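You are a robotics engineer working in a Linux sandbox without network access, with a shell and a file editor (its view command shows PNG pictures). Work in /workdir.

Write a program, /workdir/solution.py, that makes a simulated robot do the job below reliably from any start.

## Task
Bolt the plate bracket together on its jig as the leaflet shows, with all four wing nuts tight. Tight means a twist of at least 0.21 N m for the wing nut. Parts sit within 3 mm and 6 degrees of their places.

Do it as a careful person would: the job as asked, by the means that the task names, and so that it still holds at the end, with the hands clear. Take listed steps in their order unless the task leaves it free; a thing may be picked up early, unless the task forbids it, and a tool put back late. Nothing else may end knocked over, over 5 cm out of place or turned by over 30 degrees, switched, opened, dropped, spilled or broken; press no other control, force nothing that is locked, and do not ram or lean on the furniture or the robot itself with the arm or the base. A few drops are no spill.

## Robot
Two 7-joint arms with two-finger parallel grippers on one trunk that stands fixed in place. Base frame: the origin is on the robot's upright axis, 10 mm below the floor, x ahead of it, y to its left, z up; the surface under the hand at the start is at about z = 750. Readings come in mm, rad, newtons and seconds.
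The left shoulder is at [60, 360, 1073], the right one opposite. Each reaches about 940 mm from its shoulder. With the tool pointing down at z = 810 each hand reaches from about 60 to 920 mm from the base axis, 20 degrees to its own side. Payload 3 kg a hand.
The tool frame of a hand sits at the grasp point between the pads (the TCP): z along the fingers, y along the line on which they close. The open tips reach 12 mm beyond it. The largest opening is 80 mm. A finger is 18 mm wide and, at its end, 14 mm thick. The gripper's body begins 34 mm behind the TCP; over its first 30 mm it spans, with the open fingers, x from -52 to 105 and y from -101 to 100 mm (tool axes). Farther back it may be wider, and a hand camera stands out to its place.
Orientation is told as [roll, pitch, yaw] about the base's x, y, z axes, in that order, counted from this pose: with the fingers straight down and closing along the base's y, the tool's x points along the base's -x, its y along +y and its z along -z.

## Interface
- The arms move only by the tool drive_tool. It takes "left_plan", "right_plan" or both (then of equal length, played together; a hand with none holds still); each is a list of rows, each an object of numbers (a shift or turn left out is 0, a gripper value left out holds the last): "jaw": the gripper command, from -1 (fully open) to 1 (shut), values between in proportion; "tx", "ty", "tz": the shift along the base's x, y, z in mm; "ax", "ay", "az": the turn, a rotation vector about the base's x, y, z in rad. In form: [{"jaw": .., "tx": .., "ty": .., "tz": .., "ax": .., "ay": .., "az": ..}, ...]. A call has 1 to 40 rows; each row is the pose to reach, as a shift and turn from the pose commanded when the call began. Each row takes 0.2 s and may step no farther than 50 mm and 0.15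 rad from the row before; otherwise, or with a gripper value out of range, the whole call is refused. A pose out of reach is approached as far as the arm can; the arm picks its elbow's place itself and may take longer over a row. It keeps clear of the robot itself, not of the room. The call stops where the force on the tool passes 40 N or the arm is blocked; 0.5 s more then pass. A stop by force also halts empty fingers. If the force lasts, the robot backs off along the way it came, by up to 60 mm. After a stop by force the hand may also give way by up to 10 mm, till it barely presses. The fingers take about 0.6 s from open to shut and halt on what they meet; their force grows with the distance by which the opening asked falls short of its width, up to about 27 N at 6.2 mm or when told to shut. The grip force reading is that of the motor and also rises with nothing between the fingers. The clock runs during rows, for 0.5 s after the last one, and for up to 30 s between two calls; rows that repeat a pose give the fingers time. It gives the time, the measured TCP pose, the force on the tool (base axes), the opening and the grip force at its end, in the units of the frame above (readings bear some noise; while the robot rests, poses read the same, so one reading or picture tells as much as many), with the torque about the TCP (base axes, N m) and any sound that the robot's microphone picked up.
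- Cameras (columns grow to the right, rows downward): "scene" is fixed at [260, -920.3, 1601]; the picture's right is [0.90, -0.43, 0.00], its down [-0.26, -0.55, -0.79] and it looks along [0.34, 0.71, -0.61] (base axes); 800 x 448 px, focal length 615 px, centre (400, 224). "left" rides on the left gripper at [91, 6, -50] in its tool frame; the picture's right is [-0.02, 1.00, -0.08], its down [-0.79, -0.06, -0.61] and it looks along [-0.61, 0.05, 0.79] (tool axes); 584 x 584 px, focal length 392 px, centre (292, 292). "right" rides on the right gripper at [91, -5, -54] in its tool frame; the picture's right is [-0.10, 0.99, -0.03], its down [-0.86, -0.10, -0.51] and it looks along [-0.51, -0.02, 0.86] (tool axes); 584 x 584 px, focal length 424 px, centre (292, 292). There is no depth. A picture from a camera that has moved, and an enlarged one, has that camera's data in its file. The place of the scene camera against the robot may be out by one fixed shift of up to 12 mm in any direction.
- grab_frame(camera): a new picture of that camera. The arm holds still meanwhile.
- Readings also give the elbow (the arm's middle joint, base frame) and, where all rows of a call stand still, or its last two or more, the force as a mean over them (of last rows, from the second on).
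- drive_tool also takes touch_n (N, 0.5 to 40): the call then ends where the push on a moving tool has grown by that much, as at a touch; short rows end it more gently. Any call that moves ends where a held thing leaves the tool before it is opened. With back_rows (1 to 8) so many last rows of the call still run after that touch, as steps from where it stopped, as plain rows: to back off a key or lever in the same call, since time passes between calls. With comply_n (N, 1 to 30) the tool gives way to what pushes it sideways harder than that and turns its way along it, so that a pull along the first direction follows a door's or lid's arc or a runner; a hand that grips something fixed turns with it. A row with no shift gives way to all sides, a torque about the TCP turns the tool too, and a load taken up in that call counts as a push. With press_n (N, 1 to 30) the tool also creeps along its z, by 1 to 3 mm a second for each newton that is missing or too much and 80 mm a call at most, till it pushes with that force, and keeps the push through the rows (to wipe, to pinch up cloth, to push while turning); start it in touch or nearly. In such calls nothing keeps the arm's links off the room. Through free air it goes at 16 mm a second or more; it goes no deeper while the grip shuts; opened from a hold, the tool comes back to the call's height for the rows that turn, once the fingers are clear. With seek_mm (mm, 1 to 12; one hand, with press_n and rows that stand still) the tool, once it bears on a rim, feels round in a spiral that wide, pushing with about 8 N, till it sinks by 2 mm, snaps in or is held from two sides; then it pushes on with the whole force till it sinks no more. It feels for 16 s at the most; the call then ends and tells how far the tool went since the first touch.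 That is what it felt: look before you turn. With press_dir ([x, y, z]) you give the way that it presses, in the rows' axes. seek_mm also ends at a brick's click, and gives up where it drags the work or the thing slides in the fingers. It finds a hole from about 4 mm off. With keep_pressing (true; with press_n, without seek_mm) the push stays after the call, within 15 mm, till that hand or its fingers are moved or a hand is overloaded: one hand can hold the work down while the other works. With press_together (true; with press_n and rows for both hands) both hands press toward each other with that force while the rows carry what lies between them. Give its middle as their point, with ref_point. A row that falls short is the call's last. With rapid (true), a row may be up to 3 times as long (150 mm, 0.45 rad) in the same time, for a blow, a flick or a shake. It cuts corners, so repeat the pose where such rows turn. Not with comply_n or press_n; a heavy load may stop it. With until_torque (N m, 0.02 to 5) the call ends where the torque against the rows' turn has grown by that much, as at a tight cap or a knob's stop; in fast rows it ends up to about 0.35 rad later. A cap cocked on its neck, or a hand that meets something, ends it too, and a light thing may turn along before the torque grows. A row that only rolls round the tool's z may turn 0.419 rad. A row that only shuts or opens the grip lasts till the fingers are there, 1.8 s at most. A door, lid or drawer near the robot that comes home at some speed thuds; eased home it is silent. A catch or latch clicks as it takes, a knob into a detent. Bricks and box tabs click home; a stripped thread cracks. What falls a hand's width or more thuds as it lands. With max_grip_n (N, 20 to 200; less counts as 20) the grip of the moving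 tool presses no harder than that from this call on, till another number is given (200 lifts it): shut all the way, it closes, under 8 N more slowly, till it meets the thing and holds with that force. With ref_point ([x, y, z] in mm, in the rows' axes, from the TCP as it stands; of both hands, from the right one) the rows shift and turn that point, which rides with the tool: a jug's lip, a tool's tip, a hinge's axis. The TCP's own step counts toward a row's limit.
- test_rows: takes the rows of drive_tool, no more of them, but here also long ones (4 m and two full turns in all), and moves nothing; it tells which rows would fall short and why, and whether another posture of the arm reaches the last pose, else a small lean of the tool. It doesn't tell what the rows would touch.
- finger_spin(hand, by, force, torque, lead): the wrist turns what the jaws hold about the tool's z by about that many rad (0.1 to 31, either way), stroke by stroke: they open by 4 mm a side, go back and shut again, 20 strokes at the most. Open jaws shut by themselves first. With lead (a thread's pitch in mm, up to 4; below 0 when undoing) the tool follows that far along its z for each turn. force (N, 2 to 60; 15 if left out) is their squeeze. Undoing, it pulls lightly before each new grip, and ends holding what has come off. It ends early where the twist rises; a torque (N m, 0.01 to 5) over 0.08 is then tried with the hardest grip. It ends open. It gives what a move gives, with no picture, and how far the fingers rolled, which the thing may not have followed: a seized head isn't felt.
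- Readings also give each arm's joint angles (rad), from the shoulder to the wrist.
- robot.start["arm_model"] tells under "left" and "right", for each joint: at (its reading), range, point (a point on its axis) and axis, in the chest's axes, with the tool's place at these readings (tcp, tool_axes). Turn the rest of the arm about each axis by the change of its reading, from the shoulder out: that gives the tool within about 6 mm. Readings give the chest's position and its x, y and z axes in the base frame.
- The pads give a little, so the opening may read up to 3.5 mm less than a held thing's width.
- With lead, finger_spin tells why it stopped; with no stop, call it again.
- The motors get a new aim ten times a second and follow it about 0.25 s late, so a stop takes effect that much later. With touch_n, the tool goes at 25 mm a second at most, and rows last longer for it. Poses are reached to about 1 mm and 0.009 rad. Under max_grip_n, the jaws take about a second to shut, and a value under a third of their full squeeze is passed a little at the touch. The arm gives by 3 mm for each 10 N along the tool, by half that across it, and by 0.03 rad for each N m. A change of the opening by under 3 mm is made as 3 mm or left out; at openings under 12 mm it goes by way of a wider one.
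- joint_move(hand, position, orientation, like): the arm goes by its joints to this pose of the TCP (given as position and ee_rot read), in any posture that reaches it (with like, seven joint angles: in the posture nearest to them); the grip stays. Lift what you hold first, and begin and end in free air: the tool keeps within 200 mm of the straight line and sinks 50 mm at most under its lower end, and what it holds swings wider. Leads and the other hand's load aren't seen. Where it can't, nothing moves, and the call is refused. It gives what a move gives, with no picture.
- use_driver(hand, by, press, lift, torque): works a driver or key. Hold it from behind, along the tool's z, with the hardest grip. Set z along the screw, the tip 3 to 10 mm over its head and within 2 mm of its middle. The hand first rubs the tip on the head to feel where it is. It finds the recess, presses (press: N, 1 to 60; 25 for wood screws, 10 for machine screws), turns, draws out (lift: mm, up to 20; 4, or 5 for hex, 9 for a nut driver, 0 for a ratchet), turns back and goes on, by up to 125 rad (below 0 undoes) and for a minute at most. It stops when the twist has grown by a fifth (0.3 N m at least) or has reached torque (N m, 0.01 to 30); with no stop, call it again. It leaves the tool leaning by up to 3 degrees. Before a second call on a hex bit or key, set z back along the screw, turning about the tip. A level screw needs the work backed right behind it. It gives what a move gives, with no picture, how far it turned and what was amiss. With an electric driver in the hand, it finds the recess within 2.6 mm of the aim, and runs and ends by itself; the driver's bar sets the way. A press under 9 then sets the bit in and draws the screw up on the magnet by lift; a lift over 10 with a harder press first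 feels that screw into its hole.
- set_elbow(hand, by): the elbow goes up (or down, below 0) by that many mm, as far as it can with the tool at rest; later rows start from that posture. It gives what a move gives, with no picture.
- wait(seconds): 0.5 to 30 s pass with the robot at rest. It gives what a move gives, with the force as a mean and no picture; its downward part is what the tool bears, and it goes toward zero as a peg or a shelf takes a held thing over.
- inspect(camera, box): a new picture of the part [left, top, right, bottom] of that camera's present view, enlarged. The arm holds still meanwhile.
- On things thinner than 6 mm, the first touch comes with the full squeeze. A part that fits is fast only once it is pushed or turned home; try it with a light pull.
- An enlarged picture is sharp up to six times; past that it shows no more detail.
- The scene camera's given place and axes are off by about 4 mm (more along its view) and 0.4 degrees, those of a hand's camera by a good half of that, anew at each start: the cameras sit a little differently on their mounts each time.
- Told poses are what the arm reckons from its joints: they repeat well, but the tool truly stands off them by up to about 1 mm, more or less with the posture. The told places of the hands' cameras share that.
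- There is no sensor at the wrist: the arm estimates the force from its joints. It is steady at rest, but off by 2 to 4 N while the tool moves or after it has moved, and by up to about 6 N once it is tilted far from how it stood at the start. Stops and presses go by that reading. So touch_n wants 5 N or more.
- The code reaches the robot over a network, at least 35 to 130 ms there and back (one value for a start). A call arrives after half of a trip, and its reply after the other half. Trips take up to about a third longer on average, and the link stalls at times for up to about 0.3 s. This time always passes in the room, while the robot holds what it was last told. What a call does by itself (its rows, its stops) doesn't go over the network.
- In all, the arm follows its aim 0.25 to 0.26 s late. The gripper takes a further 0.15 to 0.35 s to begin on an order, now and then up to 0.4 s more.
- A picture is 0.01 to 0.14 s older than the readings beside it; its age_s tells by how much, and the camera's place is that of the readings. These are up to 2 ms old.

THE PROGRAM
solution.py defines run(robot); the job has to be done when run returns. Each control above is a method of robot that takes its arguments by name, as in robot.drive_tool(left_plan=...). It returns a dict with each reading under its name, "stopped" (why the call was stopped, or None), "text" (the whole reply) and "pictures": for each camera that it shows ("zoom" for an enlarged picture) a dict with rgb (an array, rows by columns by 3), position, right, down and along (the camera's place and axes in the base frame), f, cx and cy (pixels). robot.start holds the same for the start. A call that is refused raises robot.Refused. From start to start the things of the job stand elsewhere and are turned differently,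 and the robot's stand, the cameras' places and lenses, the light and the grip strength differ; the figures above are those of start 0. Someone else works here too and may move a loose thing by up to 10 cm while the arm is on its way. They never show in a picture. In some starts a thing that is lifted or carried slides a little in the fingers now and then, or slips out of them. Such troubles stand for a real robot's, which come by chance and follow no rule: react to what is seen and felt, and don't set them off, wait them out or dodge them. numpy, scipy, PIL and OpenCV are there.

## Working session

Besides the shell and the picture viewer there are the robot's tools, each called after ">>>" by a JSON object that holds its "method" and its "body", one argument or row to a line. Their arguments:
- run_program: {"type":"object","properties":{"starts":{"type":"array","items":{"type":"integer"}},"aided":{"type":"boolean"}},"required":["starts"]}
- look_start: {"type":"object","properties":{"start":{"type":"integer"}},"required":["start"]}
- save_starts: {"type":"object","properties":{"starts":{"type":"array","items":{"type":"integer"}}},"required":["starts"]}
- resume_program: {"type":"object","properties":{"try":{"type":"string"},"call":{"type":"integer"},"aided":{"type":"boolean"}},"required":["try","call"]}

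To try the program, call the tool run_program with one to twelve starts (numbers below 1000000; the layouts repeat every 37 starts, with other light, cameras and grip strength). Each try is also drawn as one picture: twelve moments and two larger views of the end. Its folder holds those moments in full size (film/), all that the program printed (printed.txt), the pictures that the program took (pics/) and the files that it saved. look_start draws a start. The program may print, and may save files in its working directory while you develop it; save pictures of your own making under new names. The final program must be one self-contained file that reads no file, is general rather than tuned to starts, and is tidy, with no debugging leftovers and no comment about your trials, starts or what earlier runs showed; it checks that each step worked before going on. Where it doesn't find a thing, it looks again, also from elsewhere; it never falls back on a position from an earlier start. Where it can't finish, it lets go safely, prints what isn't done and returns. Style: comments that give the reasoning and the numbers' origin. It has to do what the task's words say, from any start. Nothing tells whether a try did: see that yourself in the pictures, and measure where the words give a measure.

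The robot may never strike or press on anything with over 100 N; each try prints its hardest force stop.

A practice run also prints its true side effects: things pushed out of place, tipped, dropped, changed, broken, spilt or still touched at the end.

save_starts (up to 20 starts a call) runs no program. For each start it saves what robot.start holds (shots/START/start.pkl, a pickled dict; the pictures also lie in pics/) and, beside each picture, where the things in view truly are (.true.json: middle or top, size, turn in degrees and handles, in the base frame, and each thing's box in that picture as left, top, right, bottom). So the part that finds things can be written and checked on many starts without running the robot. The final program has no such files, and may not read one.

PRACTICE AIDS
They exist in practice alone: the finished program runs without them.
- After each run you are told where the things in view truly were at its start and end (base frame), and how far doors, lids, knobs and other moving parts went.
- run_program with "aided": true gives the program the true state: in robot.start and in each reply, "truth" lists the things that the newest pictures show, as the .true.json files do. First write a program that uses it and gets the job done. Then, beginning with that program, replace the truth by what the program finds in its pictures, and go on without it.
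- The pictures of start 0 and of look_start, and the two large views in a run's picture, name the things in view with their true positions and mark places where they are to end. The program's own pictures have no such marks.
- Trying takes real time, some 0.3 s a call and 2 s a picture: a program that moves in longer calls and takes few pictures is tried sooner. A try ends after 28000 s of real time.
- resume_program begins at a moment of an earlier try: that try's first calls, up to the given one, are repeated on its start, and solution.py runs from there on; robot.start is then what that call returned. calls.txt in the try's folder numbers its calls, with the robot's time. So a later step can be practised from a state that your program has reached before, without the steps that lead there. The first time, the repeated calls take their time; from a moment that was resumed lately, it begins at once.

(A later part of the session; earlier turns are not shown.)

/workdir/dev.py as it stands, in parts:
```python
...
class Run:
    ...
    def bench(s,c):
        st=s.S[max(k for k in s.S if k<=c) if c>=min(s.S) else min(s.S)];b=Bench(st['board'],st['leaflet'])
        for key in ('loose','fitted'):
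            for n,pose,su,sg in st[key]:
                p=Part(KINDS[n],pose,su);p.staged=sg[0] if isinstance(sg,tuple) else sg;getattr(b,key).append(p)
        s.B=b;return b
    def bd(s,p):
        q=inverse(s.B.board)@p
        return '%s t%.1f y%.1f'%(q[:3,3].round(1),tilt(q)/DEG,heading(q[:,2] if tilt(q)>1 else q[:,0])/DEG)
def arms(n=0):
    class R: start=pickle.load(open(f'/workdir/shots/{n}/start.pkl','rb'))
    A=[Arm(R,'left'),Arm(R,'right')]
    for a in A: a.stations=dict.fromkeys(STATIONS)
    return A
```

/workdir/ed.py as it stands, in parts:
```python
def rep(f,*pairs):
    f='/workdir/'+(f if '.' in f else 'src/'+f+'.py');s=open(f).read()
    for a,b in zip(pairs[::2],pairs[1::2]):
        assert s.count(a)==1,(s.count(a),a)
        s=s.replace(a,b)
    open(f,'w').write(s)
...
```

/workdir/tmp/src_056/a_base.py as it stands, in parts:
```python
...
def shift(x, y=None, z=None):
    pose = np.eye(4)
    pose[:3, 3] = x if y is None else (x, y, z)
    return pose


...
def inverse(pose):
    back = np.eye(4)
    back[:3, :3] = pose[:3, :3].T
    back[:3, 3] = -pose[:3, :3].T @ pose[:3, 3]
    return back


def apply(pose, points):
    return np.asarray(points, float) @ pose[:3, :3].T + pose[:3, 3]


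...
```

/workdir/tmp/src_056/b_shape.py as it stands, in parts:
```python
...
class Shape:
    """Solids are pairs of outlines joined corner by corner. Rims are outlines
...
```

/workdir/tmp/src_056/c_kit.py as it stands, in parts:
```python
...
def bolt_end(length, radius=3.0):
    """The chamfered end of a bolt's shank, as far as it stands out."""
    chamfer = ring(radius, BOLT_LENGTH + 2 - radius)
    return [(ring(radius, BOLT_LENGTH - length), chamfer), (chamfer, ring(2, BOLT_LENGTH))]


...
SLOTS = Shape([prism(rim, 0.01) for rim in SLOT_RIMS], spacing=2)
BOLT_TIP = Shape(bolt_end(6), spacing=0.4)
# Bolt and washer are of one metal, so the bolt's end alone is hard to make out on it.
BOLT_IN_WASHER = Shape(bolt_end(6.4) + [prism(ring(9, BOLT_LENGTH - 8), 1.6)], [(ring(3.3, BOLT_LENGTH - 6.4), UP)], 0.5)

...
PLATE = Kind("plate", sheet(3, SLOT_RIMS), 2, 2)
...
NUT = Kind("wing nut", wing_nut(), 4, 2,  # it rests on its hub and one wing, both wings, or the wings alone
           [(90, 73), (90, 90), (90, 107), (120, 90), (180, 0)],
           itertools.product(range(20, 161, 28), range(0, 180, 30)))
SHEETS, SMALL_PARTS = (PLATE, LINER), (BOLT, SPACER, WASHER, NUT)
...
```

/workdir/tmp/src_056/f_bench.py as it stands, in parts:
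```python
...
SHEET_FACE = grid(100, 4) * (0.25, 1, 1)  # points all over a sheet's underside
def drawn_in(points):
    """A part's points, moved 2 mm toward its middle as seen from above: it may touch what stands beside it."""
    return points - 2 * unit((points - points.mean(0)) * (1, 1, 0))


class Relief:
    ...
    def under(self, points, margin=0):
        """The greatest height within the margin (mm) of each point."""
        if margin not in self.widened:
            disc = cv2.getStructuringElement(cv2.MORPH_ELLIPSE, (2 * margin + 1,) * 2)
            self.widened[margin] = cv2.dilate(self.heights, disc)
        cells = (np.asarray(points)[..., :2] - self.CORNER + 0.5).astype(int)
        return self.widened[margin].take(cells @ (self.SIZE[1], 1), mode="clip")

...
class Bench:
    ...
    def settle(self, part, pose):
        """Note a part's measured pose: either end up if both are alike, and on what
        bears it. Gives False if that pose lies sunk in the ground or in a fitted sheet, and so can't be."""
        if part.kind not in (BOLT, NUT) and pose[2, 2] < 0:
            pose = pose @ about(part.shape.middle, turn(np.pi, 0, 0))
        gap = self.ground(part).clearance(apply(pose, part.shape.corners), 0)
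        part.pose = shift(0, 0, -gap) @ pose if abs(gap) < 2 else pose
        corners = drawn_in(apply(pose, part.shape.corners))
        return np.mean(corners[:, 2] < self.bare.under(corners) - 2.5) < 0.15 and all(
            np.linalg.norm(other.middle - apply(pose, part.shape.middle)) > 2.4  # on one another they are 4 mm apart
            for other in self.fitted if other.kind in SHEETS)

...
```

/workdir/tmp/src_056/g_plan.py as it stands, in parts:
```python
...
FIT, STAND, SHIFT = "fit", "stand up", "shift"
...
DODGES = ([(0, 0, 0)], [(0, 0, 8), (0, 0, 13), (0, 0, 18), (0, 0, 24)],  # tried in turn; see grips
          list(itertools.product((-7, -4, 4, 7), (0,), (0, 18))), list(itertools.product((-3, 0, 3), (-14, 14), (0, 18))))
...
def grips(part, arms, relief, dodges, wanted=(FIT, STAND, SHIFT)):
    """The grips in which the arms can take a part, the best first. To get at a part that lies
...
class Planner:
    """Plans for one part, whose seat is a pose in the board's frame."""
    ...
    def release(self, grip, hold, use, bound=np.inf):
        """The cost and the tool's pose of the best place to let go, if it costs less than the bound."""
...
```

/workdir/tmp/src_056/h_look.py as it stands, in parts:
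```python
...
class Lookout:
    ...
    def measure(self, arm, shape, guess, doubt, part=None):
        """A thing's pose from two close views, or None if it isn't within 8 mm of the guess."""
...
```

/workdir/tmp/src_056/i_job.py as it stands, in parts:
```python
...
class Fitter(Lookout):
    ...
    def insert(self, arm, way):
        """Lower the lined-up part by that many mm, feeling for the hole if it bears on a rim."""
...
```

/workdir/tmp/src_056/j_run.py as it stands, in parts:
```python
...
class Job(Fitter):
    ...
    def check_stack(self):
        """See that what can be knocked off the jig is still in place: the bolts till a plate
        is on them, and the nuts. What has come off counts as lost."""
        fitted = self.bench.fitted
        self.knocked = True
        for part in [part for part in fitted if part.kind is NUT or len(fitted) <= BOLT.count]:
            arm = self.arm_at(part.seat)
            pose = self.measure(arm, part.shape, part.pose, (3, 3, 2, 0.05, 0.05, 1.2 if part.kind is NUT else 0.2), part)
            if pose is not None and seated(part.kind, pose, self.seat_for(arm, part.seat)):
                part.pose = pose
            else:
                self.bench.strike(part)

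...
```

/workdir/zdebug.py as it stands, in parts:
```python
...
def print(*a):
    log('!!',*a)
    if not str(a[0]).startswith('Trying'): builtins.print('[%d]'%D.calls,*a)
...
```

```bash
cd /workdir && cat lg; W=150 ./lg 056 270 170 330 | cut -c1-150 | head -90; cat zdebug.py
```

```text
#!/bin/bash
# lg RUN START FROM TO [grep -v pattern]
awk -v a=$3 -v b=$4 '$1>=a&&$1<=b' /workdir/runs/$1_start$2/log.txt | grep -v "settle_at\|joint_move\|check_hold w\| pick $\|${5:-XXXX}" | sed -E 's/np.float64//g; s/ \([0-9.]+s\)$//; s/^ *([0-9]+) +[0-9.]+ /\1 /; s/ +/ /g; s/\[ /[/g; s/(\.[0-9])[0-9]+ /\1 /g; s/; the commanded pose.*//; s/drive_tool //' | cut -c1-${W:-170}
172 pick -> w 4.3 hold [-16.8 0.4 32.55]
175 check_hold -> [0.0 -0.4 0.14] [0.4 -0.5 1.21] [0.83]
176 line_up -> part at [-0.3 90.0 23.59] t0.1 y59.7 [0.83, 0.71]
177 lower -> 1.7 L [-2.6 88.1 52.74] lean32 roll-139
180 note_fitted -> bolt 4 real 450
180 fit -> ['[0.1 90.0 17.81] t0.3 y59.9'] [0.77]
180 choose plate [0. 21.6]
180 move -> fit plate at [-41.4 306.0 14.11] t0.5 y75.2 cost 0.0 grip 0.0 L [-41.4 306.0 20.39] lean0 roll-22
180 move -> fit plate at [-136.5 -0.5 13.15] t0.5 y1.1 cost 0.0 grip 0.0 L [-136.6 -0.5 19.6 ] lean0 roll-66
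184 measure -> left [-136.5 0.2 14.61] t0.2 y1.1 [0.83]
184 move -> fit plate at [-136.5 0.2 14.61] t0.2 y1.1 cost 0.0 grip 0.0 L [-136.5 0.2 21. ] lean0 roll-66
188 lower -> -0.0 L [-136.5 0.2 21. ] lean0 roll-66
191 pick -> w 55.1 hold [0.0 -0.0 6.47]
193 check_hold -> [0.4 -0.1 0.04] [-0.2 -0.6 -0.61] [0.71]
195 . {} F [-1.6, -0.6, -0.3] T [0.2, -0.15, -0.01] w 0.0 at [-0.3 -0.6 65.17] 
195 !! Trying again: the left arm was stopped over the jig: INJECTED.
198 see_jig -> left [0.2 -1.1 0. ] t0.0 y0.0 [0.99]
198 check_stack 
204 measure -> left [-0.2 -90.4 17.7 ] t0.1 y9.5 [0.51]
212 measure -> left None [0.49]
220 measure -> left None [0.46]
228 measure -> left None [0.49]
228 survey 
228 survey -> ['bolt']
228 survey 
231 identify -> [-3.7 -47.4 32.81] None [0.42, 0.28, 0.15, 0.17]
232 identify -> [-2.8 17.5 32.74] bolt [0.2 30.6 25.16] t3.4 y56.4 [0.57, 0.22, 0.12, 0.19]
240 measure -> left None [0.46]
243 identify -> [-4.6 78.6 32.89] bolt [-0.4 87.7 25.43] t7.8 y124.6 [0.61, 0.3, 0.13, 0.2]
247 measure -> left [0.2 89.6 17.88] t0.1 y124.6 [0.49]
256 identify -> [-11.6 -35.8 32.61] bolt [-1.5 -33.1 25.96] t10.0 y0.8 [0.63, 0.3, 0.16, 0.24]
257 identify -> [126.3 -69.7 -0.9 ] None [0.19, 0.35, 0.19, 0.25]
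265 measure -> left None [0.5]
276 identify -> [104.6 384.8 -0.89] None [0.23, 0.48, 0.28, 0.18]
290 identify -> [105.4 -385.9 -0.61] spacer [90.1 -383.0 9.01] t88.0 y-0.8 [0.36, 0.52, 0.23, 0.19]
291 identify -> [-77.1 -353.2 8.4 ] washer [-83.0 -344.4 11.8 ] t0.3 y-6.0 [0.24, 0.53, 0.96, 0.22]
295 measure -> right None [0.24]
298 identify -> [-220.5 -390.1 4.14] None [0.33, 0.48, 0.14, 0.14]
312 survey -> ['bolt']
322 measure -> left None [0.51]
330 measure -> left [1.5 29.3 17.91] t2.2 y1.8 [0.55]


# ---- development aids (not part of the final program) ----
import pickle, time, traceback, builtins, base64, zlib
np.set_printoptions(suppress=True, linewidth=220, precision=2)
class D: job=None; depth=0; n=0; calls=0; t0=time.time(); sim=0; log=None; last=None; views=[]; stop=None; drop={}; seed=0; loaded=None; fuse=0; state=None
def log(*a):
    if D.log is None: D.log=open('log.txt','w')
    builtins.print('%4d %6.1f'%(D.calls,D.sim),'  '*D.depth,*a,file=D.log,flush=True)
def print(*a):
    log('!!',*a)
    if not str(a[0]).startswith('Trying'): builtins.print('[%d]'%D.calls,*a)
def bd(p):
    q=inverse(D.job.bench.board)@p
    return '%s t%.1f y%.1f'%(q[:3,3],tilt(q)/DEG,heading(q[:,0])/DEG)
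def tl(arm,p):
    l,r=arm.attitude(p);return '%s %s lean%.0f roll%.0f'%(arm.side[0].upper(),apply(inverse(D.job.bench.board),p[:3,3]),np.linalg.norm(l)/DEG,r/DEG)
def dbg(v,items,name=''):
    im=v.rgb.copy()
    for sh,pose in items:
        P,s,o=v.edge_offsets(sh,pose,0.3)
        for p,k in zip(v.project(P),o):
            cv2.circle(im,(int((p[0]-.5)*16),int((p[1]-.5)*16)),28,(0,255,0) if abs(k)<max(.22,.9*v.pixel_size(pose[:3,3])) else (255,0,0),-1,cv2.LINE_AA,4)
    cv2.putText(im,f'{v.call} {name}',(5,28),0,1,(255,0,255),2);cv2.imwrite(f'd{v.call:04d}.jpg',im[...,::-1])
class Spy:
    def __init__(s,r): D.rng=np.random.default_rng(int(abs(r.start['left_position'][0]*1000+sum(p['f'] for p in r.start['pictures'].values())*77))+D.seed);s.r=r;s.start=r.start;s.Refused=r.Refused
    def __getattr__(s,n):
        def f(**k):
            key='left_plan' if 'left_plan' in k else 'right_plan';arm=D.job and D.job.arms[key=='right_plan'];r=None
            if n=='drive_tool' and arm.load and set(k)=={key} and arm.width>1 and 'jaw' not in k[key][0]:
                if D.loaded is not arm.grip: D.loaded=arm.grip;D.fuse=D.rng.integers(3,32) if D.rng.random()<D.drop.get(arm.load.kind.name,0) else 9999
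                if D.fuse<len(k[key]) and 'start_nut' not in [e.name for e in traceback.extract_stack()]:
                    rows=k[key][:D.fuse+3];rows[max(0,D.fuse-2)]['jaw']=1-max(arm.width+12,20)/40;D.calls+=2;D.fuse=9999
                    s.r.drive_tool(**{key:rows});r=s.r.drive_tool(**{key:[{'jaw':1},{'jaw':1}]});r['stopped']='INJECTED'
                D.fuse-=len(k[key])
            if r is None: D.calls+=1;r=getattr(s.r,n)(**k)
            D.sim=r.get('time_s',D.sim)
            opts={a:b for a,b in k.items() if not a.endswith('_plan')}
            if n not in ('inspect','grab_frame') and (set(opts)-{'touch_n'} or r['stopped'] or 'sound' in r['text']):
                side=k.get('hand') or ('left' if 'left_plan' in k else 'right')
                log('.',n,opts,'F',r.get(side+'_wrist_force'),'T',r.get(side+'_torque'),'w',r.get(side+'_width'),'at',apply(inverse(D.job.bench.board),r.get(side+'_position',[0,0,0])),[l[:110] for l in r['text'].split('\n') if not l.startswith(('left_','right_','chest','time_s')) and 'joints allow' not in l] or '')
            return r
        return f
def spy(cls,name,after=None,before=None):
    f=getattr(cls,name)
    def g(*a,**k):
        if before: log(name,before(*a,**k))
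        D.depth+=1;t=time.process_time()
        try: r=f(*a,**k)
        finally: D.depth-=1
        if after:
            s=after(r,*a,**k)
            if s is not None: log(name,'->',s,'(%.1fs)'%(time.process_time()-t))
        return r
    setattr(cls,name,g)
_fit=fit
def fit(views,shape,guess,doubt,reach=2.0):
    r=_fit(views,shape,guess,doubt,reach)
    for v in views:
        if hasattr(v,'fits') and (len(views)>1 or r[1]>v.fits.get(id(shape),(0,0,-1))[2]): v.fits[id(shape)]=(shape,v.base@inverse(v.pose)@r[0],r[1])
    return r
def flush(keep=0):
    while len(D.views)>keep:
        v=D.views.pop(0);F=sorted(v.fits.values(),key=lambda e:-e[2]);v.screens=v.screens[:2]
        dbg(v,[e[:2] for k,e in enumerate(F) if k==0 or e[2]>.5],' '.join('%.2f'%e[2] for e in F))
        POSES[v.call]=(v.focal,v.centre,v.pose,[p for s,p in v.screens],[e[1] for e in F])
POSES={}
def _look(v,*a):
    v.call=D.calls;v.fits={};v.base=v.pose;D.views.append(v);flush(5)
def sup(): return [round(float(e[2]),2) for e in D.views[-1].fits.values()]
def mv(m): return 'none' if m.grip is None else '%s %s at %s cost %.2f grip %.2f %s'%(m.use,m.part.kind.name,bd(m.part.pose),m.cost,m.grip.cost,tl(m.grip.arm,m.grip.tool))
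def _hold(s,arm,*a): D.hold=arm.hold;return 'w %.1f'%arm.width
spy(Arm,'look',_look)
spy(Arm,'settle_at',lambda r,a,p,*v:'%s %s'%(a.error(p)[:3],a.error(p)[3:]/DEG))
spy(Bench,'identify',lambda r,b,v,p,k:'%s %s %s'%(apply(inverse(b.board),p),r and r.kind.name+' '+bd(r.pose),sup()))
spy(Bench,'identify_sheet',lambda r,*a:r and '%s %s %.2f'%(r.kind.name,bd(r.pose),r.support))
spy(Planner,'move',lambda r,*a:mv(r))
spy(Planner,'nudge',lambda r,*a:'none' if r is None else '%s %s way %s'%(tl(r.arm,r.tool),r.press,r.way@D.job.bench.board[:3,:3]))
spy(Lookout,'see_jig',lambda r,s,arm:'%s %s %s'%(arm.side,bd(r),sup()))
spy(Lookout,'measure',lambda r,s,arm,*a,**k:'%s %s %s'%(arm.side,None if r is None else bd(r),sup()))
spy(Lookout,'calibrate',lambda r,s,arm,*a:'%s %s %s'%(r,arm.correction[:3,3],rotvec(arm.correction)*1000))
spy(Lookout,'survey',lambda r,s,*a:[k.name for k in s.bench.missing(SHEETS+SMALL_PARTS)],lambda *a:'')
spy(Fitter,'pick',lambda r,s,p,g:'w %.1f hold %s'%(g.arm.width,g.arm.hold[:3,3]),lambda s,p,g:'')
spy(Fitter,'check_hold',lambda r,s,arm,*a:'%s %s %s'%(apply(arm.hold,arm.load.shape.middle)-apply(D.hold,arm.load.shape.middle),rotvec(arm.hold@inverse(D.hold))/DEG,sup()),_hold)
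spy(Fitter,'lower',lambda r,s,arm,p,*a:'%.2f %s'%(r,tl(arm,p)))
spy(Fitter,'line_up',lambda r,s,pl,arm:'part at %s %s'%(bd(arm.pose@arm.hold),sup()))
spy(Fitter,'fit',lambda r,*a:'%s %s'%([bd(e[1]) for e in D.views[-1].fits.values()],sup()))
spy(Fitter,'stroke',lambda r,s,arm,nut,*a:'%s seen %s %s now %s'%(r,[bd(e[1]) for e in D.views[-1].fits.values()],sup(),bd(nut.pose)))
spy(Fitter,'note_fitted',lambda r,s,p,seat:'%s %d real %.0f'%(p.kind.name,len(s.bench.fitted),time.time()-D.t0))
_drive=Arm.drive
def drive(arm,poses,*a,**k):
    s=arm.aim;r=_drive(arm,poses,*a,**k);e=arm.error(poses[-1]);B=inverse(D.job.bench.board)
    if not hasattr(D,'trace'): D.trace=open('trace.txt','w')
    builtins.print(D.calls,'%.1f'%D.sim,arm.side[0],'at',apply(B,arm.pose[:3,3]).round(1),'r%.0f'%(arm.attitude(arm.pose)[1]/DEG),'step',(poses[-1]-s)[:3,3].round(1),'err',e[:3].round(1),(e[3:]/DEG).round(1),'F',arm.force,arm.torque[2],'w',arm.width,'q',arm.joints.round(1),'STOP' if r else '',file=D.trace,flush=True)
    return r
Arm.drive=drive
KINDS={k.name:k for k in SHEETS+SMALL_PARTS}
def snapshot(j):
    b=j.bench;P=lambda L:[(p.kind.name,p.pose,p.support,(p.staged,p.seat)) for p in L]
    return dict(board=b.board,leaflet=b.fixtures[1][1],loose=P(b.loose),fitted=P(b.fitted),arms=[(a.correction,a.stations,a.aim,a.mount,a in j.out) for a in j.arms])
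def restore(j,s):
    j.knocked=True
    j.bench=Bench(s['board'],s['leaflet'])
    for key in ('loose','fitted'):
        for n,pose,su,st in s[key]:
            p=Part(KINDS[n],pose,su);p.staged,p.seat=st if isinstance(st,tuple) else (st,list(_steps())[len(j.bench.fitted)][1] if key=='fitted' else None);getattr(j.bench,key).append(p)
    j.out=set();j.bench.searched=True
    for a,e in zip(j.arms,s['arms']):
        a.correction,a.stations,a.aim,a.mount,o=e
        a.easy_posture=np.array([0.2,-0.1,0.1,2.2,0,1,0.3])
        if o: j.out.add(a)
STATES={}
def _choose(j,kind=NUT,seat=np.eye(4)):
    STATES[D.calls]=snapshot(j)
    if D.stop and D.stop(j,kind,seat): raise SystemExit
    return '%s %s'%(kind.name,seat[1:3,3])
spy(Job,'choose',None,_choose)
spy(Job,'tighten',None,_choose)
spy(Job,'check_stack',None,lambda *a:'')
spy(Job,'__init__',lambda r,j,*a:setattr(D,'job',j))
_run=run;_steps=steps
def run(robot):
    global steps
    if D.state:
        s=pickle.loads(zlib.decompress(base64.b64decode(D.state)));D.calls=s['call']
        def fb(j):
            restore(j,s)
            for arm in sorted(j.arms,key=lambda a:a not in j.out):
                j.go_to_see(arm, apply(j.bench.board, JIG.corners[4:8]), 290, angles=(24,));arm.overview=arm.aim;arm.jig_seen=j.see_jig(arm)
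        Fitter.find_bench=fb
    try: _run(Spy(robot))
    except SystemExit: pass
    except Exception: print(traceback.format_exc()[-330:])
    flush();pickle.dump((STATES,POSES),open('states.pkl','wb'))
    import resource;print('fitted',len(D.job.bench.fitted),'real %.0f'%(time.time()-D.t0),'MB',resource.getrusage(0).ru_maxrss//1024)
```

```bash
cd /workdir && W=150 ./lg 056 270 330 620 | grep -v identify | cut -c1-150 | head -50; cat src/g_plan.py
```

```text
330 measure -> left [1.5 29.3 17.91] t2.2 y1.8 [0.55]
336 measure -> left [0.0 89.5 18.24] t0.2 y-12.0 [0.53]
336 choose bolt [-30. 17.8]
336 move -> none
344 measure -> left None [0.46]
344 !! Trying again: no bolt is where one was seen.
347 see_jig -> left [0.0 -1.0 0. ] t0.0 y0.1 [0.98]
347 check_stack 
355 measure -> left None [0.43]
355 survey 
355 survey -> ['bolt']
355 survey 
368 measure -> left None [0.51]
376 measure -> left None [0.37]
380 measure -> left None [0.18]
434 survey -> ['bolt']
440 measure -> left [-0.1 -90.7 18.2 ] t0.6 y-24.6 [0.5]
448 measure -> left None [0.47]
456 measure -> left None [0.48]
464 measure -> left None [0.48]
464 choose bolt [-90. 17.8]
472 measure -> left None [0.52]
472 !! Trying again: no bolt is where one was seen.
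475 see_jig -> left [0.2 -1.0 0. ] t0.0 y0.0 [0.97]
475 check_stack 
475 survey 
475 survey -> ['bolt']
475 survey 
486 measure -> left None [0.49]
498 measure -> left None [0.38]
506 measure -> left None [0.46]
523 measure -> left None [0.39]
576 survey -> ['bolt']
582 measure -> left [-0.2 -90.4 17.41] t0.1 y8.6 [0.51]
590 measure -> left None [0.49]
598 measure -> left None [0.48]
606 measure -> left None [0.38]
606 choose bolt [-90. 17.8]
606 move -> shift bolt at [1.5 29.3 17.91] t2.2 y1.8 cost 3.2 grip 0.0 L [0.3 29.7 54.88] lean0 roll-75
614 measure -> left None [0.44]
614 !! Trying again: no bolt is where one was seen.
617 see_jig -> left [0.5 -0.9 0. ] t0.0 y0.0 [0.98]
617 check_stack 
617 survey 
617 survey -> ['bolt']
617 survey 
# ---------------------------------------------------------------------------
# Choosing how to take a part and where to put it. Costs are 0 for what is
# easy and grow by about 1 with each thing that is close to failing.
# ---------------------------------------------------------------------------

FIT, STAND, SHIFT = "fit", "stand up", "shift"
WING_EDGES = np.array([(15.0, 0, 9.2), (7.7, 0, 13.4)])  # facing points on the two long edges of a wing
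WING_PADS = np.array([3.0, 0, 5.2])  # from there to the pads' middles, so that they clear the hub by 3 mm
PLAY = 4.0  # between each open finger and the part
DODGES = ([(0, 0, 0)], [(0, 0, 8), (0, 0, 13), (0, 0, 18), (0, 0, 24)],  # tried in turn; see grips
          list(itertools.product((-7, -4, 4, 7), (0,), (0, 18))), list(itertools.product((-3, 0, 3), (-14, 14), (0, 18))))
LEANS = [np.eye(4)] + [turn(yaw[:3, 0] * lean * DEG) for lean in (15, 30) for yaw in YAWS[::6]]
Pinch = collections.namedtuple("Pinch", "ends bite leans uses risk pads", defaults=[0, 0])
Grip = collections.namedtuple("Grip", "cost arm tool width opening uses")
Move = collections.namedtuple("Move", "cost part grip use")
Nudge = collections.namedtuple("Nudge", "arm tool way press")


def pinches(part):
    """The ways to take a part: the two points that the pads meet, how far past them the
    fingertips should reach, the leans (degrees) about that line, what it is good for, a
    cost for its risk, and how far from those points the pads' middles are to be."""
    kind, pose = part.kind, part.pose
    wide = (0, 6, -6, 13, -13, 22, -22, 32, -32)

    def across(z, width, direction):
        return apply(pose, (0, 0, z)) + np.outer((-0.5, 0.5), width * direction)

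    if kind in SHEETS:
        edges = across(kind.height / 2, 56, pose[:3, 0])
        faces = across(kind.height / 2, kind.height, pose[:3, 2]) + 21 * np.sign(pose[2, 0]) * pose[:3, 0]  # if on edge
        return [Pinch(ends + along * pose[:3, 1], 7 if kind is PLATE else 4, wide[:5],
                      (SHIFT,) if along or ends is faces else (FIT, SHIFT))
                for along in range(-88, 89, 22) for ends in (edges, faces)]
    if kind is NUT:
        tips, hub = across(11.8, 32.2, pose[:3, 0]), Pinch(across(4, 13, pose[:3, 1]), 3, wide, (SHIFT,))
        if part.upright:
            return [Pinch(tips, 7, (0,), (FIT, SHIFT)), Pinch(tips, 7, wide[1:], (SHIFT,)), hub]
        # On its hub's side a nut rolls till one tip touches the board, and that tip may slip under
        # the finger. The raised wing, taken across its nearly parallel edges, is the safer hold.
        risk = 3 if abs(pose[2, 2]) < 0.3 else 0
        found = [Pinch(tips, 14, (0,), (STAND,), risk), Pinch(tips, 7, wide, (SHIFT,), risk), hub]
        for side in (1, -1):
            wing = pose @ np.diag([side, side, 1, 1])
            edges = Pinch(apply(wing, WING_EDGES), 7, (0, -8, -14), (STAND, SHIFT), 2 * (wing[2, 0] < -0.1),
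                          wing[:3, :3] @ WING_PADS)
            found += [edges, edges._replace(leans=wide[3:], uses=(SHIFT,)),
                      Pinch(across(8.2, 16.5, pose[:3, 2]) + 7 * wing[:3, 0], 6, wide, (SHIFT,), 1)]
        return found
    if part.upright:
        z, width, bite = {BOLT: (32, 6, 7), SPACER: (10, 18, 6), WASHER: (0.8, 18, 3)}[kind]
        return [Pinch(across(z, width, yaw[:3, 0]), bite, wide, (FIT, SHIFT)) for yaw in YAWS[:12]]
    side = unit(np.cross(pose[:3, 2], UP))
    if kind is BOLT:
        return [Pinch(across(28, 6, side), 6, (-24, -28, -32), (STAND,))] + [
            Pinch(across(z, width, direction), 5, wide, (SHIFT,)) for z, width, direction
            in ((18, 6, side), (30, 6, side), (2, 11.5, side), (BOLT_LENGTH / 2, BOLT_LENGTH, pose[:3, 2]))]
    return [Pinch(across(8, 18, side), 7, wide, (STAND, SHIFT)), Pinch(across(8, 16, pose[:3, 2]), 5, wide, (SHIFT,))]


def crowding(relief, tool, fingers):
    """The cost of how near the hand comes to other things."""
    gap = relief.clearance(apply(tool, BODY_SKIN), 6)
    if gap < 2:
        return np.inf
    return np.interp(gap, (2, 10), (1, 0)) + 0.4 * sum(relief.clearance(fingers, margin) < -1 for margin in (3, 6))


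def within_reach(arm, tool):
    """The cost of a pose and the pose, leaned outward by the few degrees that the pads
    forgive if the arm can't take it otherwise."""
    for lean in range(8):
        axis = np.cross(unit((tool[:3, 3] - arm.shoulder) * (1, 1, 0)), UP)
        pose = about(tool[:3, 3], turn(axis * lean * DEG)) @ tool if lean else tool
        strain = arm.strain(pose)
        if np.isfinite(strain) or not 760 < np.linalg.norm((tool[:3, 3] - arm.shoulder)[:2]) < 960:
            break
    return strain + 0.5 * lean, pose


def grips(part, arms, relief, dodges, wanted=(FIT, STAND, SHIFT)):
    """The grips in which the arms can take a part, the best first. To get at a part that lies
    against or across something, a dodge moves the pads sideways (mm), turns them (degrees),
    or cants the hand along with the part's slope (by up to so many degrees)."""
    found = []
    for pinch, flip, play, dodge in itertools.product(pinches(part), (1, -1), (PLAY, PLAY / 2), dodges):
        offset, skew, cant = np.multiply(dodge, (1, DEG, DEG))
        line = flip * (pinch.ends[1] - pinch.ends[0])
        slope = np.arcsin(unit(line)[2])
        cant = np.clip(slope, -cant, cant)
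        if abs(slope - cant) > 32 * DEG:  # steeper than friction holds
            continue
        width = np.linalg.norm(line) * np.cos(slope - cant)
        depth = pinch.bite + width / 2 * np.tan(abs(slope - cant)) - FINGERTIP
        # Openings under 14 mm can't be set directly, and a sheet's face may slant between the fingers.
        opening = max(30 if part.kind in SHEETS else 14, round(width + 2 * play))
        sweep = np.vstack([finger_skin(round(width)), finger_skin(opening)])
        square = shift(pinch.ends.mean(0) + pinch.pads) @ turn(0, 0, heading(line) + skew - np.pi / 2) @ turn(cant, 0, 0)
        # Stood up the other way round, a part would tip the camera into the board.
        backward = part.kind is not SPACER and square[:3, 0] @ part.pose[:3, 2] > 0.2
        uses = [use for use in pinch.uses if use in wanted and (use == SHIFT or not any(dodge))
                and not (use == STAND and backward)]
        for lean, arm in itertools.product(pinch.leans if uses else (), arms):
            # On a leaning pad the low corner reaches deepest; what is stood up sticks out foot first.
            aside = 0 if part.upright else 4 if lean < -15 else -4 if lean > 15 or pinch.uses == (STAND,) else 0
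            strain, tool = within_reach(arm, square @ turn(0, lean * DEG, 0) @ DOWN @ shift(offset - aside, 0, depth))
            if np.isinf(strain):
                continue
            # The fingertips may just touch what the part lies on.
            tool[2, 3] += max(0, -0.8 - relief.clearance(apply(tool, sweep), round(play / 2)))
            ends = apply(inverse(tool), pinch.ends)
            bite = min(FINGERTIP - ends[:, 2].max(), ends[:, 2].min() - PAD_TOP - 2, PAD - np.abs(ends[:, 0]).max())
            if bite < 0.7:
                continue
            cost = (pinch.risk + strain + crowding(relief, tool, apply(tool, sweep)) + np.interp(bite, (0.7, 3), (1.5, 0))
                    + np.interp(abs(slope - cant) / DEG, (20, 32), (0, 4))
                    + (PLAY - play) / 2 + (abs(lean) / 20 if part.upright or STAND not in pinch.uses else 0)
                    + np.interp(np.linalg.norm(pinch.ends.mean(0) - part.middle), (20, 90), (0, 2))
                    + sum(np.linalg.norm(tool - failed) < 3 and tool[:3, 0] @ failed[:3, 0] > 0.9
                          for failed in part.failed_grips) ** 2)
            if np.isfinite(cost):
                found.append(Grip(cost, arm, tool, width, opening, uses))
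    return sorted(found, key=lambda grip: grip.cost)


class Planner:
    """Plans for one part, whose seat is a pose in the board's frame."""

    def __init__(self, bench, arms, part, seat, others=None):
        self.bench, self.arms, self.part, self.seat = bench, arms, part, seat
        self.relief = bench.relief(bench.parts(without=part) if others is None else others)

    def spots(self):
        """Free places to set the part down, with costs, for an arm that can then fit it."""
        board, kind = self.bench.board, self.part.kind
        goal = apply(board, self.seat[:3, 3])
        fitter = min(self.arms, key=lambda arm: np.linalg.norm(goal - arm.shoulder))
        if kind is WASHER:  # on a rest its rim stands free for the fingers
            points, radii = [apply(board @ rest, (x, 0, REST_TOP)) for rest in RESTS for x in (-10, 10)], (12, 30)
        else:
            points, radii = apply(board, grid(380, 20)), (22, 44)
        free = self.relief.heights < points[0][2] + 0.5
        if kind is not WASHER:
            free &= self.relief.heights > self.bench.level - 0.5
        room = cv2.distanceTransform(free.astype(np.uint8), cv2.DIST_L2, 3)
        spots = []
        for point in points:
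            radius = room[tuple((point[:2] - Relief.CORNER).astype(int))]
            cost = np.interp(radius, radii, (2, 0), left=np.inf) + within_reach(fitter, fitter.posed(point))[0]
            if np.isfinite(cost):
                spots.append((cost + np.linalg.norm(point - (goal + self.part.middle) / 2) / 500, point))
        return sorted(spots, key=lambda spot: spot[0])

    def fittings(self, arm, hold):
        """Poses of the tool that bring the part onto its seat; a nut with the wrist wound back for a long turn."""
        kind, seat = self.part.kind, self.bench.board @ self.seat
        if kind is NUT:
            return [(0, seat @ turn(0, 0, arm.wound_back - arm.attitude(seat @ inverse(hold))[1]) @ inverse(hold))]
        return [(0, seat @ yaw @ inverse(hold)) for yaw in YAWS[::24 // kind.fold]]

    def set_downs(self, arm, tool, hold, use):
        """Poses of the tool that set the part down: level as it was taken, or tipped about
        the fingers' line toward upright. The hand's body stops that tipping near 55 degrees;
        the part falls the rest of the way by itself, if it is well short of the angle at
        which it would topple back: 47 degrees for a nut or spacer, 18 for a bolt."""
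        kind = self.part.kind
        if kind in SHEETS:
            poses = [self.bench.board @ cradle @ yaw for cradle in CRADLES for yaw in YAWS[::12]]
            slant = rotvec(aligning(-hold[2, :3], UP))  # in the fingers; the hand may have no room to level all of it
            return [(2 * share, shift(0, 0, 0.5 + 24 * share * np.linalg.norm(slant)) @ pose @ turn(share * slant) @ inverse(hold))
                    for share in (0, 0.3, 0.6) for pose in poses if self.relief.clearance(apply(pose, SHEET_FACE), 6) > -1]
        tips = [(1, np.eye(4))]
        if self.part.upright:
            tips.append((0, aligning((tool @ hold)[:3, 2], UP)))
        if use == STAND:
            axis = (tool @ hold)[:3, 2] * (np.sign(hold[0, 2]) if kind is SPACER else 1)
            whole = np.arctan2(abs(np.cross(axis, UP) @ tool[:3, 1]), axis[2])
            most = (9 if kind is BOLT else 38) * DEG
            tips = [turn(tool[:3, 1] * (whole - short)) for short in np.linspace(0.2, 1, 9) * most]
            shares = [np.arccos(tip[2, :3] @ axis) / most for tip in tips]
            tips = [(3 * share ** 3, tip) for share, tip in zip(shares, tips) if 0.35 < share < 1.01]
            # From upside down a nut takes several goes, by way of the other attitudes in which it rests.
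            tips += [(2 + steady, turn(tool[:3, 1] * (whole - steady - 4 * DEG)))
                     for steady in set(kind.steady_tilts) if 0 < steady < np.arccos(axis[2]) - 20 * DEG]
        options = []
        for extra, tip in tips:
            for yaw in YAWS[::2]:
                pose = kind.resting(yaw @ tip @ tool @ hold)
                # Lying with its foot away from the robot, a part is easiest to stand up.
                askew = 0 if use == STAND or self.part.upright else 1 + pose[0, 2]
                options.append((extra + askew, pose @ inverse(hold)))
        least = 60 if use == SHIFT and self.part.staged else 0  # where it lies now has proved no good
        spots = [(cost, point) for cost, point in self.spots if np.linalg.norm((point - arm.shoulder)[:2]) < 810
                 and np.linalg.norm(point - self.part.middle) > least][:60]
        return ((cost + extra, shift(point + 0.5 * UP) @ pose) for (cost, point), (extra, pose)
                in sorted(itertools.product(spots, options), key=lambda pair: pair[0][0] + pair[1][0]))

    def release(self, grip, hold, use, bound=np.inf):
        """The cost and the tool's pose of the best place to let go, if it costs less than the bound."""
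        if use == FIT and self.seat[1, 3] not in grip.arm.stations and len(grip.arm.stations) < len(STATIONS):
            return np.inf, None
        sweep = np.vstack([finger_skin(round(grip.width)), finger_skin(round(grip.width + 2 * PLAY))])
        best = np.inf, None
        for cost, tool in self.fittings(grip.arm, hold) if use == FIT else self.set_downs(grip.arm, grip.tool, hold, use):
            if cost > min(bound, best[0]) - 0.1:
                break
            strain, tool = within_reach(grip.arm, tool) if use == FIT else (grip.arm.strain(tool), tool)
            if cost + strain >= min(bound, best[0]):
                continue
            fall = max(0, 0.5 - self.relief.clearance(apply(tool, sweep), 1))
            if fall > 5:
                continue
            tool = shift(0, 0, fall) @ tool
            swing = abs(grip.arm.attitude(tool)[1] - grip.arm.attitude(grip.tool)[1])
            cost += strain + fall / 5 + swing / 20 + crowding(self.relief, tool, apply(tool, sweep))
            if cost < min(bound, best[0]) and use == SHIFT and self.part.kind is BOLT and not self.part.upright:
                # To stand a bolt up the hand leans, and its camera then needs room low over the board.
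                cost += 3 * (not grips(Part(BOLT, tool @ hold, 1), self.arms, self.relief, DODGES[0], [STAND]))
            if cost < min(bound, best[0]):
                best = cost, tool
        return best

    def move(self, arms, uses):
        """The best next move with the part: the one that gets on with the job, unless
        setting it down at a better place first makes that much easier."""
        part, best = self.part, Move(np.inf, self.part, None, None)
        for dodges in DODGES:
            options = grips(part, arms, self.relief, dodges, uses)
            for use, grip in itertools.product(uses, options):
                detour = 0 if use != SHIFT else 20 if part.staged else 3
                if use in grip.uses and detour + grip.cost < best.cost - 0.3:
                    hold = inverse(grip.tool) @ part.pose
                    cost = detour + grip.cost + self.release(grip, hold, use, best.cost - detour - grip.cost)[0]
                    if cost < best.cost:
                        best = Move(cost, part, grip, use)
            if best.cost < 7:
                break
        return best

    def slides(self, least):
        """Free paths on which the part can slide: first the shortest ones to where it can be taken, then the longest."""
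        part, paths = self.part, []
        points = apply(part.pose, part.shape.points[::3])
        for length, yaw in itertools.product((20, 40, 70, 110), YAWS[::6 if part.kind in SHEETS else 2]):
            way = (turn(0, 0, heading(part.pose[:3, 1])) @ yaw)[:3, 0] * length
            path = np.linspace(0 * way, way, 1 + length // 3)
            # It may graze things by 2 mm, and go on lying under what it lies under now.
            beneath = np.min([self.relief.under(points + path[:, None] + aside) for aside in ring(2.5, 0, 4)], 0)
            sunk = points[:, 2] + 2 < beneath
            if np.mean(sunk & ~sunk[0], 1).max() < 0.01 and self.bench.on_table(points + way).all():
                pose = shift(path[-3]) @ part.pose  # the fingers start a little behind it
                moved = Part(part.kind, self.relief.laid(pose) if part.kind in SHEETS else pose, part.support)
                costs = [grip.cost for grip in grips(moved, self.arms, self.relief, DODGES[0] + DODGES[1])]
                from_jig = np.linalg.norm(moved.middle - self.bench.board[:3, 3])
                paths.append((min(costs) + length / 30 if costs and length >= least else 30 - (length + from_jig) / 60, path))
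        return [path for _, path in sorted(paths, key=lambda entry: entry[0])]

    def pushes(self, own, path):
        """Poses of the shut fingers squarely behind the part, as low as the path allows."""
        part, ahead = self.part, turn(0, 0, heading(path[-1]))
        for lean, aside, yaw in itertools.product(LEANS, (0, 3, -3, 6, -6, 9, -9), YAWS[::6]):
            tool = shift(part.middle + aside * ahead[:3, 1]) @ lean @ ahead @ yaw @ DOWN
            tool[:2, 3] -= FINGERTIP * tool[:2, 2]
            while own.clearance(apply(tool, SHUT_TIPS), 4) < 0:
                tool = shift(-ahead[:3, 0]) @ tool
            tool[2, 3] += 0.3 - self.relief.clearance(np.vstack(apply(tool, finger_skin(0)) + path[:, None]), 2)
            if apply(tool, SHUT_TIPS)[:, 2].min() > self.bench.level + SOCKET_TOP:  # grazing the stack would tip it
                tool[2, 3] += 2.5
            tips = apply(tool, SHUT_TIPS)
            if np.percentile(own.under(tips + 14 * ahead[:3, 0]) - tips[:, 2], 90) > 2.5:
                yield tool, None

    def drags(self, own):
        """Poses of the shut fingers on top of the part, those that bear nearest to its middle first.
        Not for what may lie on the stack: 1 N on its edge tips it."""
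        part, asides, found = self.part, grid(24, 2), []
        for lean, yaw in itertools.product(LEANS, YAWS) if own.heights.max() < self.bench.level + SOCKET_TOP else ():
            tool = placed(self.bench.board, part.middle) @ lean @ yaw @ DOWN @ shift(0, 0, -FINGERTIP)
            tips, fingers = (apply(tool, points) + asides[:, None] for points in (SHUT_TIPS, finger_skin(0)))
            sunk = own.under(tips) - tips[..., 2]
            lifts = sunk.max(1)
            borne = sunk > lifts[:, None] - 0.5
            free = (borne.sum(1) > 1) & (lifts > (self.relief.under(fingers, 2) - fingers[..., 2]).max(1) + 0.5)
            contacts = np.mean(tips - part.middle, 1, where=borne[..., None])
            costs = np.where(free, np.hypot(*contacts.T[:2]) + np.hypot(*asides.T[:2]) / 5 + 10 * tilt(lean), np.inf)
            if free.any():
                found.append((costs.min(), shift((asides + np.outer(lifts, UP))[costs.argmin()]) @ tool))
        return [(tool, 5) for _, tool in sorted(found, key=lambda entry: entry[0])]

    def nudge(self, least):
        """Where the fingers can't get round the part, a push or a drag that touches nothing else."""
        own, fingers = Relief(0, [(self.part.shape, self.part.pose)]), finger_skin(0)
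        drags = self.drags(own)
        for path in self.slides(least):
            for tool, press in itertools.chain(self.pushes(own, path), drags):
                poses = [shift(step) @ tool for step in path]
                arm = min(self.arms, key=lambda arm: arm.strain(poses[0]) + arm.strain(poses[-1]))
                if all(arm.strain(pose) + crowding(self.relief, pose, apply(pose, fingers)) < 3
                       and self.relief.clearance(apply(pose, fingers), 2) > 0 for pose in poses):
                    return Nudge(arm, tool, path[-1], press)
        return None
```

```bash
cd /workdir && cat > tmp/e.py <<'E'
import sys; sys.path.insert(0,'/workdir')
from ed import *
rep('src/c_kit.py',"BOLT_TIP = Shape(bolt_end(6), spacing=0.4)\n","BOLT_TIP = Shape(bolt_end(6), spacing=0.4)\nBOLT_SHANK = Shape(bolt_end(32))  # as far as it stands out of the first plate\n")
rep('src/j_run.py',"""            pose = self.measure(arm, part.shape, part.pose, (3, 3, 2, 0.05, 0.05, 1.2 if part.kind is NUT else 0.2), part)
""","""            shape, yaw = (NUT.shape, 1.2) if part.kind is NUT else (BOLT_SHANK, 0.01)  # a fallen plate may hide the heads
            pose = self.measure(arm, shape, part.pose, (3, 3, 2, 0.05, 0.05, yaw), part)
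""")
rep('src/f_bench.py',"corners = drawn_in(apply(pose, part.shape.corners))\n        return np.mean(corners[:, 2] < self.bare.under(corners) - 2.5)","points = drawn_in(apply(pose, SHEET_FACE if part.kind in SHEETS else part.shape.corners))\n        return np.mean(points[:, 2] < self.bare.under(points) - 2.5)")
E
python3 tmp/e.py; ./build.sh; cat t13.py; python3 t13.py 056_start277:852:plate; W=150 ./lg 056 277 820 905 | grep -v identify | cut -c1-150 | head -60
```

```text
2332 solution.py
from dev import *
A=arms(0)
for a in sys.argv[1:]:
    n,c,k=a.split(':');R=Run(n);b=R.bench(int(c))
    for p in b.loose:
        if p.kind.name.startswith(k):
            print(n,R.bd(p.pose))
            pl=Planner(b,A,p,shift(0,0 if p.kind in SHEETS else 30,45));t=time.time();m=pl.move(A,(FIT,STAND,SHIFT))
            print('  move',m.grip and (m.use,round(m.cost,1),(inverse(p.pose)@m.grip.tool)[:3,3].round(1),m.grip.tool[:3,2].round(2)),'%.1fs'%(time.time()-t));t=time.time();d=pl.nudge(0)
            print('  drag',d and (d.arm.side,d.press,R.bd(d.tool),(d.way@b.board[:3,:3]).round()),'%.1fs'%(time.time()-t))
056_start277 [-49.5 230.8   9.4] t19.2 y89.6
  move None 2.6s
  drag ('left', None, '[-49.3 272.3  12.3] t180.0 y-17.7', array([ -0., -20.,   0.])) 5.2s
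821 measure -> left [-42.9 47.0 17.82] t38.4 y179.8 [0.94]
821 survey -> []
821 survey 
821 survey -> []
821 choose plate [0. 45.6]
821 move -> shift plate at [-42.9 47.0 18.56] t38.4 y179.8 cost 9.2 grip 4.9 L [-25.6 135.0 37.08] lean24 roll-88
825 measure -> left [-42.7 46.7 17.43] t38.3 y179.9 [0.92]
825 move -> shift plate at [-42.7 46.7 18.17] t38.3 y179.9 cost 9.4 grip 5.1 L [-25.3 134.7 36.26] lean24 roll-89
829 lower -> 0.2 L [-25.3 134.7 36.26] lean24 roll-89
832 pick -> w 2.2 hold [-88.2 2.7 28.89]
833 check_hold -> [-6.7 -0.8 11.37] [0.8 0.3 -0.07] [0.76]
835 check_hold -> [-0.0 -0.5 -0.1 ] [-0.1 0.2 0.04] [0.8]
837 lower -> 0.4 L [-135.3 221.0 70.36] lean36 roll-6
839 choose plate [0. 45.6]
839 move -> shift plate at [-39.8 200.5 37.16] t53.6 y-90.5 cost 21.2 grip 0.0 L [-39.7 213.1 59.25] lean18 roll-4
843 measure -> left None [0.07]
843 !! Trying again: no plate is where one was seen.
846 see_jig -> left [0.0 -0.6 0. ] t0.0 y-0.0 [0.74]
846 survey 
852 measure -> left [-49.4 230.8 9.64] t19.2 y89.6 [0.89]
852 survey -> []
852 survey 
852 survey -> []
852 choose plate [0. 45.6]
852 move -> none
856 measure -> left [-49.2 230.7 9.67] t19.2 y89.7 [0.89]
856 move -> none
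856 move -> none
856 nudge -> L [-49.0 272.2 12.31] lean0 roll-101 None way [-0.1 -20. 0. ]
859 lower -> -0.0 L [-49.0 272.2 12.31] lean0 roll-101
864 see_jig -> left [0.0 -0.6 0. ] t0.0 y-0.0 [0.74]
864 survey 
870 measure -> left [-49.8 220.5 12.95] t26.2 y89.7 [0.92]
870 survey -> []
870 survey 
870 survey -> []
870 choose plate [0. 45.6]
870 move -> none
874 measure -> left [-49.6 220.3 13.04] t25.9 y89.6 [0.93]
874 move -> none
874 move -> none
874 nudge -> L [-168.6 221.6 12.31] lean0 roll-8 None way [40. -0.2 0.02]
877 lower -> 0.1 L [-168.6 221.6 12.31] lean0 roll-8
878 . {'touch_n': 8.0} F [2.1, 2.7, 2.6] T [-0.28, 0.18, -0.04] w 0.0 at [-150.9 221.3 12.35] ['stopped in row 9 (left hand): the force on the tool ch
882 see_jig -> left [0.0 -0.3 0. ] t0.0 y-0.0 [0.74]
882 survey 
888 measure -> left [-34.1 232.2 9.71] t18.5 y89.7 [0.93]
888 survey -> []
888 survey 
888 survey -> []
888 choose plate [0. 45.6]
888 move -> none
892 measure -> left [-33.7 232.1 9.63] t18.7 y89.6 [0.89]
892 move -> none
892 move -> none
892 nudge -> L [85.2 225.9 26.34] lean0 roll-186 None way [-110. 0.6 -0.06]
895 lower -> 0.2 L [85.2 225.9 26.34] lean0 roll-186
896 . {'touch_n': 8.0} F [3.3, 2.8, 1.3] T [-0.25, 0.2, -0.12] w 0.0 at [33.5 227.2 25.65] ['stopped in row 18 (left hand): the force on the tool chan
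900 see_jig -> left [-0.3 -0.4 -0. ] t0.0 y0.1 [0.74]
900 survey 
```

```bash
cd /workdir && cat > tmp/t.py <<'E'
import sys; sys.path.insert(0,'/workdir')
from dev import *
A=arms(0)
R=Run('056_start277');b=R.bench(852)
p=[p for p in b.loose if p.kind is PLATE][0]
print([(q.kind.name,R.bd(q.pose)) for q in b.loose])
pl=Planner(b,A,p,shift(0,0,45.6))
print(apply(inverse(b.board)@p.pose,p.shape.corners)[:,2].min())
for d in DODGES:
    G=grips(p,A,pl.relief,d)
    print(len(G),[(round(g.cost,1),g.uses) for g in G[:4]])
    for g in G[:2]:
        print(pl.release(g,inverse(g.tool)@p.pose,SHIFT)[0],pl.release(g,inverse(g.tool)@p.pose,FIT)[0])
E
python3 tmp/t.py; sed -n 1,60p src/e_arm.py
```

```text
[('wing nut', '[ 87.  -48.1   6.5] t90.0 y-46.5'), ('wing nut', '[-210.8 -137.7    6.6] t90.8 y-165.7'), ('washer', '[ -84.6 -171.7    9.7] t0.0 y0.0'), ('washer', '[ -83.7 -228.7   12.1] t0.4 y2.7'), ('washer', '[ -85.1 -286.6    9.7] t0.0 y0.0'), ('wing nut', '[  39.8 -311.3    6.5] t89.7 y68.8'), ('wing nut', '[  91.8 -281.6    6.5] t89.5 y91.5'), ('washer', '[ -83.5 -345.2    9.8] t0.1 y-0.0'), ('plate', '[-49.5 230.8   9.4] t19.2 y89.6')]
0.00014508829604764628
0 []
0 []
0 []
0 []
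# ---------------------------------------------------------------------------
# An arm and its hand. The hand's solids follow the robot's data sheet and pictures of it.
# ---------------------------------------------------------------------------

def skin(solids, spacing):
    """Points that cover the faces of four-sided solids."""
    points = []
    for low, high in solids:
        counts = [int(np.ceil(np.linalg.norm(corner - low[0]) / spacing)) + 1 for corner in (low[1], low[3], high[0])]
        shares = np.array(list(itertools.product(*[np.linspace(0, 1, count) for count in counts])))
        u, v, w = shares[((shares == 0) | (shares == 1)).any(1)].T[:, :, None]
        points.append(sum(share * (face[0] + u * (face[1] - face[0]) + v * (face[3] - face[0]))
                          for share, face in ((1 - w, low), (w, high))))
    return np.vstack(points)


FINGERTIP = 12.0  # beyond the TCP
PAD_TOP = -6.0  # above it the finger steps back
PAD = 9.0  # half a finger's width
AIM_STEP = np.array([0.8] * 3 + [0.0087] * 3)  # the smallest shifts and turns that the arm makes
FINGER = Shape([block((-PAD, PAD), (0, 14), (PAD_TOP, FINGERTIP)),
                (oblong(11, 6, -36, 0, 0, 21), oblong(10, 4, PAD_TOP, 0, 0, 11.5))], spacing=50)
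FINGER_SKIN = np.vstack([skin(FINGER.solids[:1], 3), skin(FINGER.solids[1:], 5)])
BODY_SKIN = np.vstack([skin([(oblong(32, 101, -100, 0), oblong(19, 101, -34, 0)),  # the gripper's body
                             block((-52, -31), (-18, 18), (-85, -40)),  # its plug
                             block((72, 113), (-26, 26), (-85, -48))], 8),  # the camera
                       skin([block((-48, 48), (-48, 48), (-250, -100))], 16)])  # the wrist


@functools.lru_cache(None)
def finger_skin(opening):
    points = FINGER_SKIN + (0, opening / 2, 0)
    return np.vstack([points, points * (-1, -1, 1)])


SHUT_TIPS = finger_skin(0)[finger_skin(0)[:, 2] == FINGERTIP]


class Setback(Exception):
    """A step went wrong; it may work after another look."""


class Arm:
    def __init__(self, robot, side):
        self.robot, self.side = robot, side
        self.read(robot.start)
        self.aim = self.pose  # the commanded pose, which the rows count from
        self.model = model = robot.start["arm_model"][side]
        self.shoulder = np.add(model["point"][0], robot.start["chest position"])
        self.roll_range = np.sort(np.array(model["range"][6]) * (1 if side == "left" else -1))
        self.wound_back = self.roll_range[1] - 0.8  # the roll from which nuts are turned
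        self.easy_posture = self.joints
        picture = robot.start["pictures"].get(side) or robot.grab_frame(camera=side)["pictures"][side]
        self.mount = inverse(self.pose) @ camera_pose(picture)
        self.focal, self.picture_size = picture["f"], len(picture["rgb"])
        self.correction = np.eye(4)  # of the camera's told mount
        self.stations = {}  # the sockets' poses as this arm's joints reckon them
        self.overview = self.jig_seen = None  # its place to look at the whole jig from, and the jig as seen from there
        self.idle_torques = []  # readings about the vertical with nothing to resist
        self.load = self.grip = self.hold = None  # the part in the hand, how it was taken, its pose in the tool's frame
```

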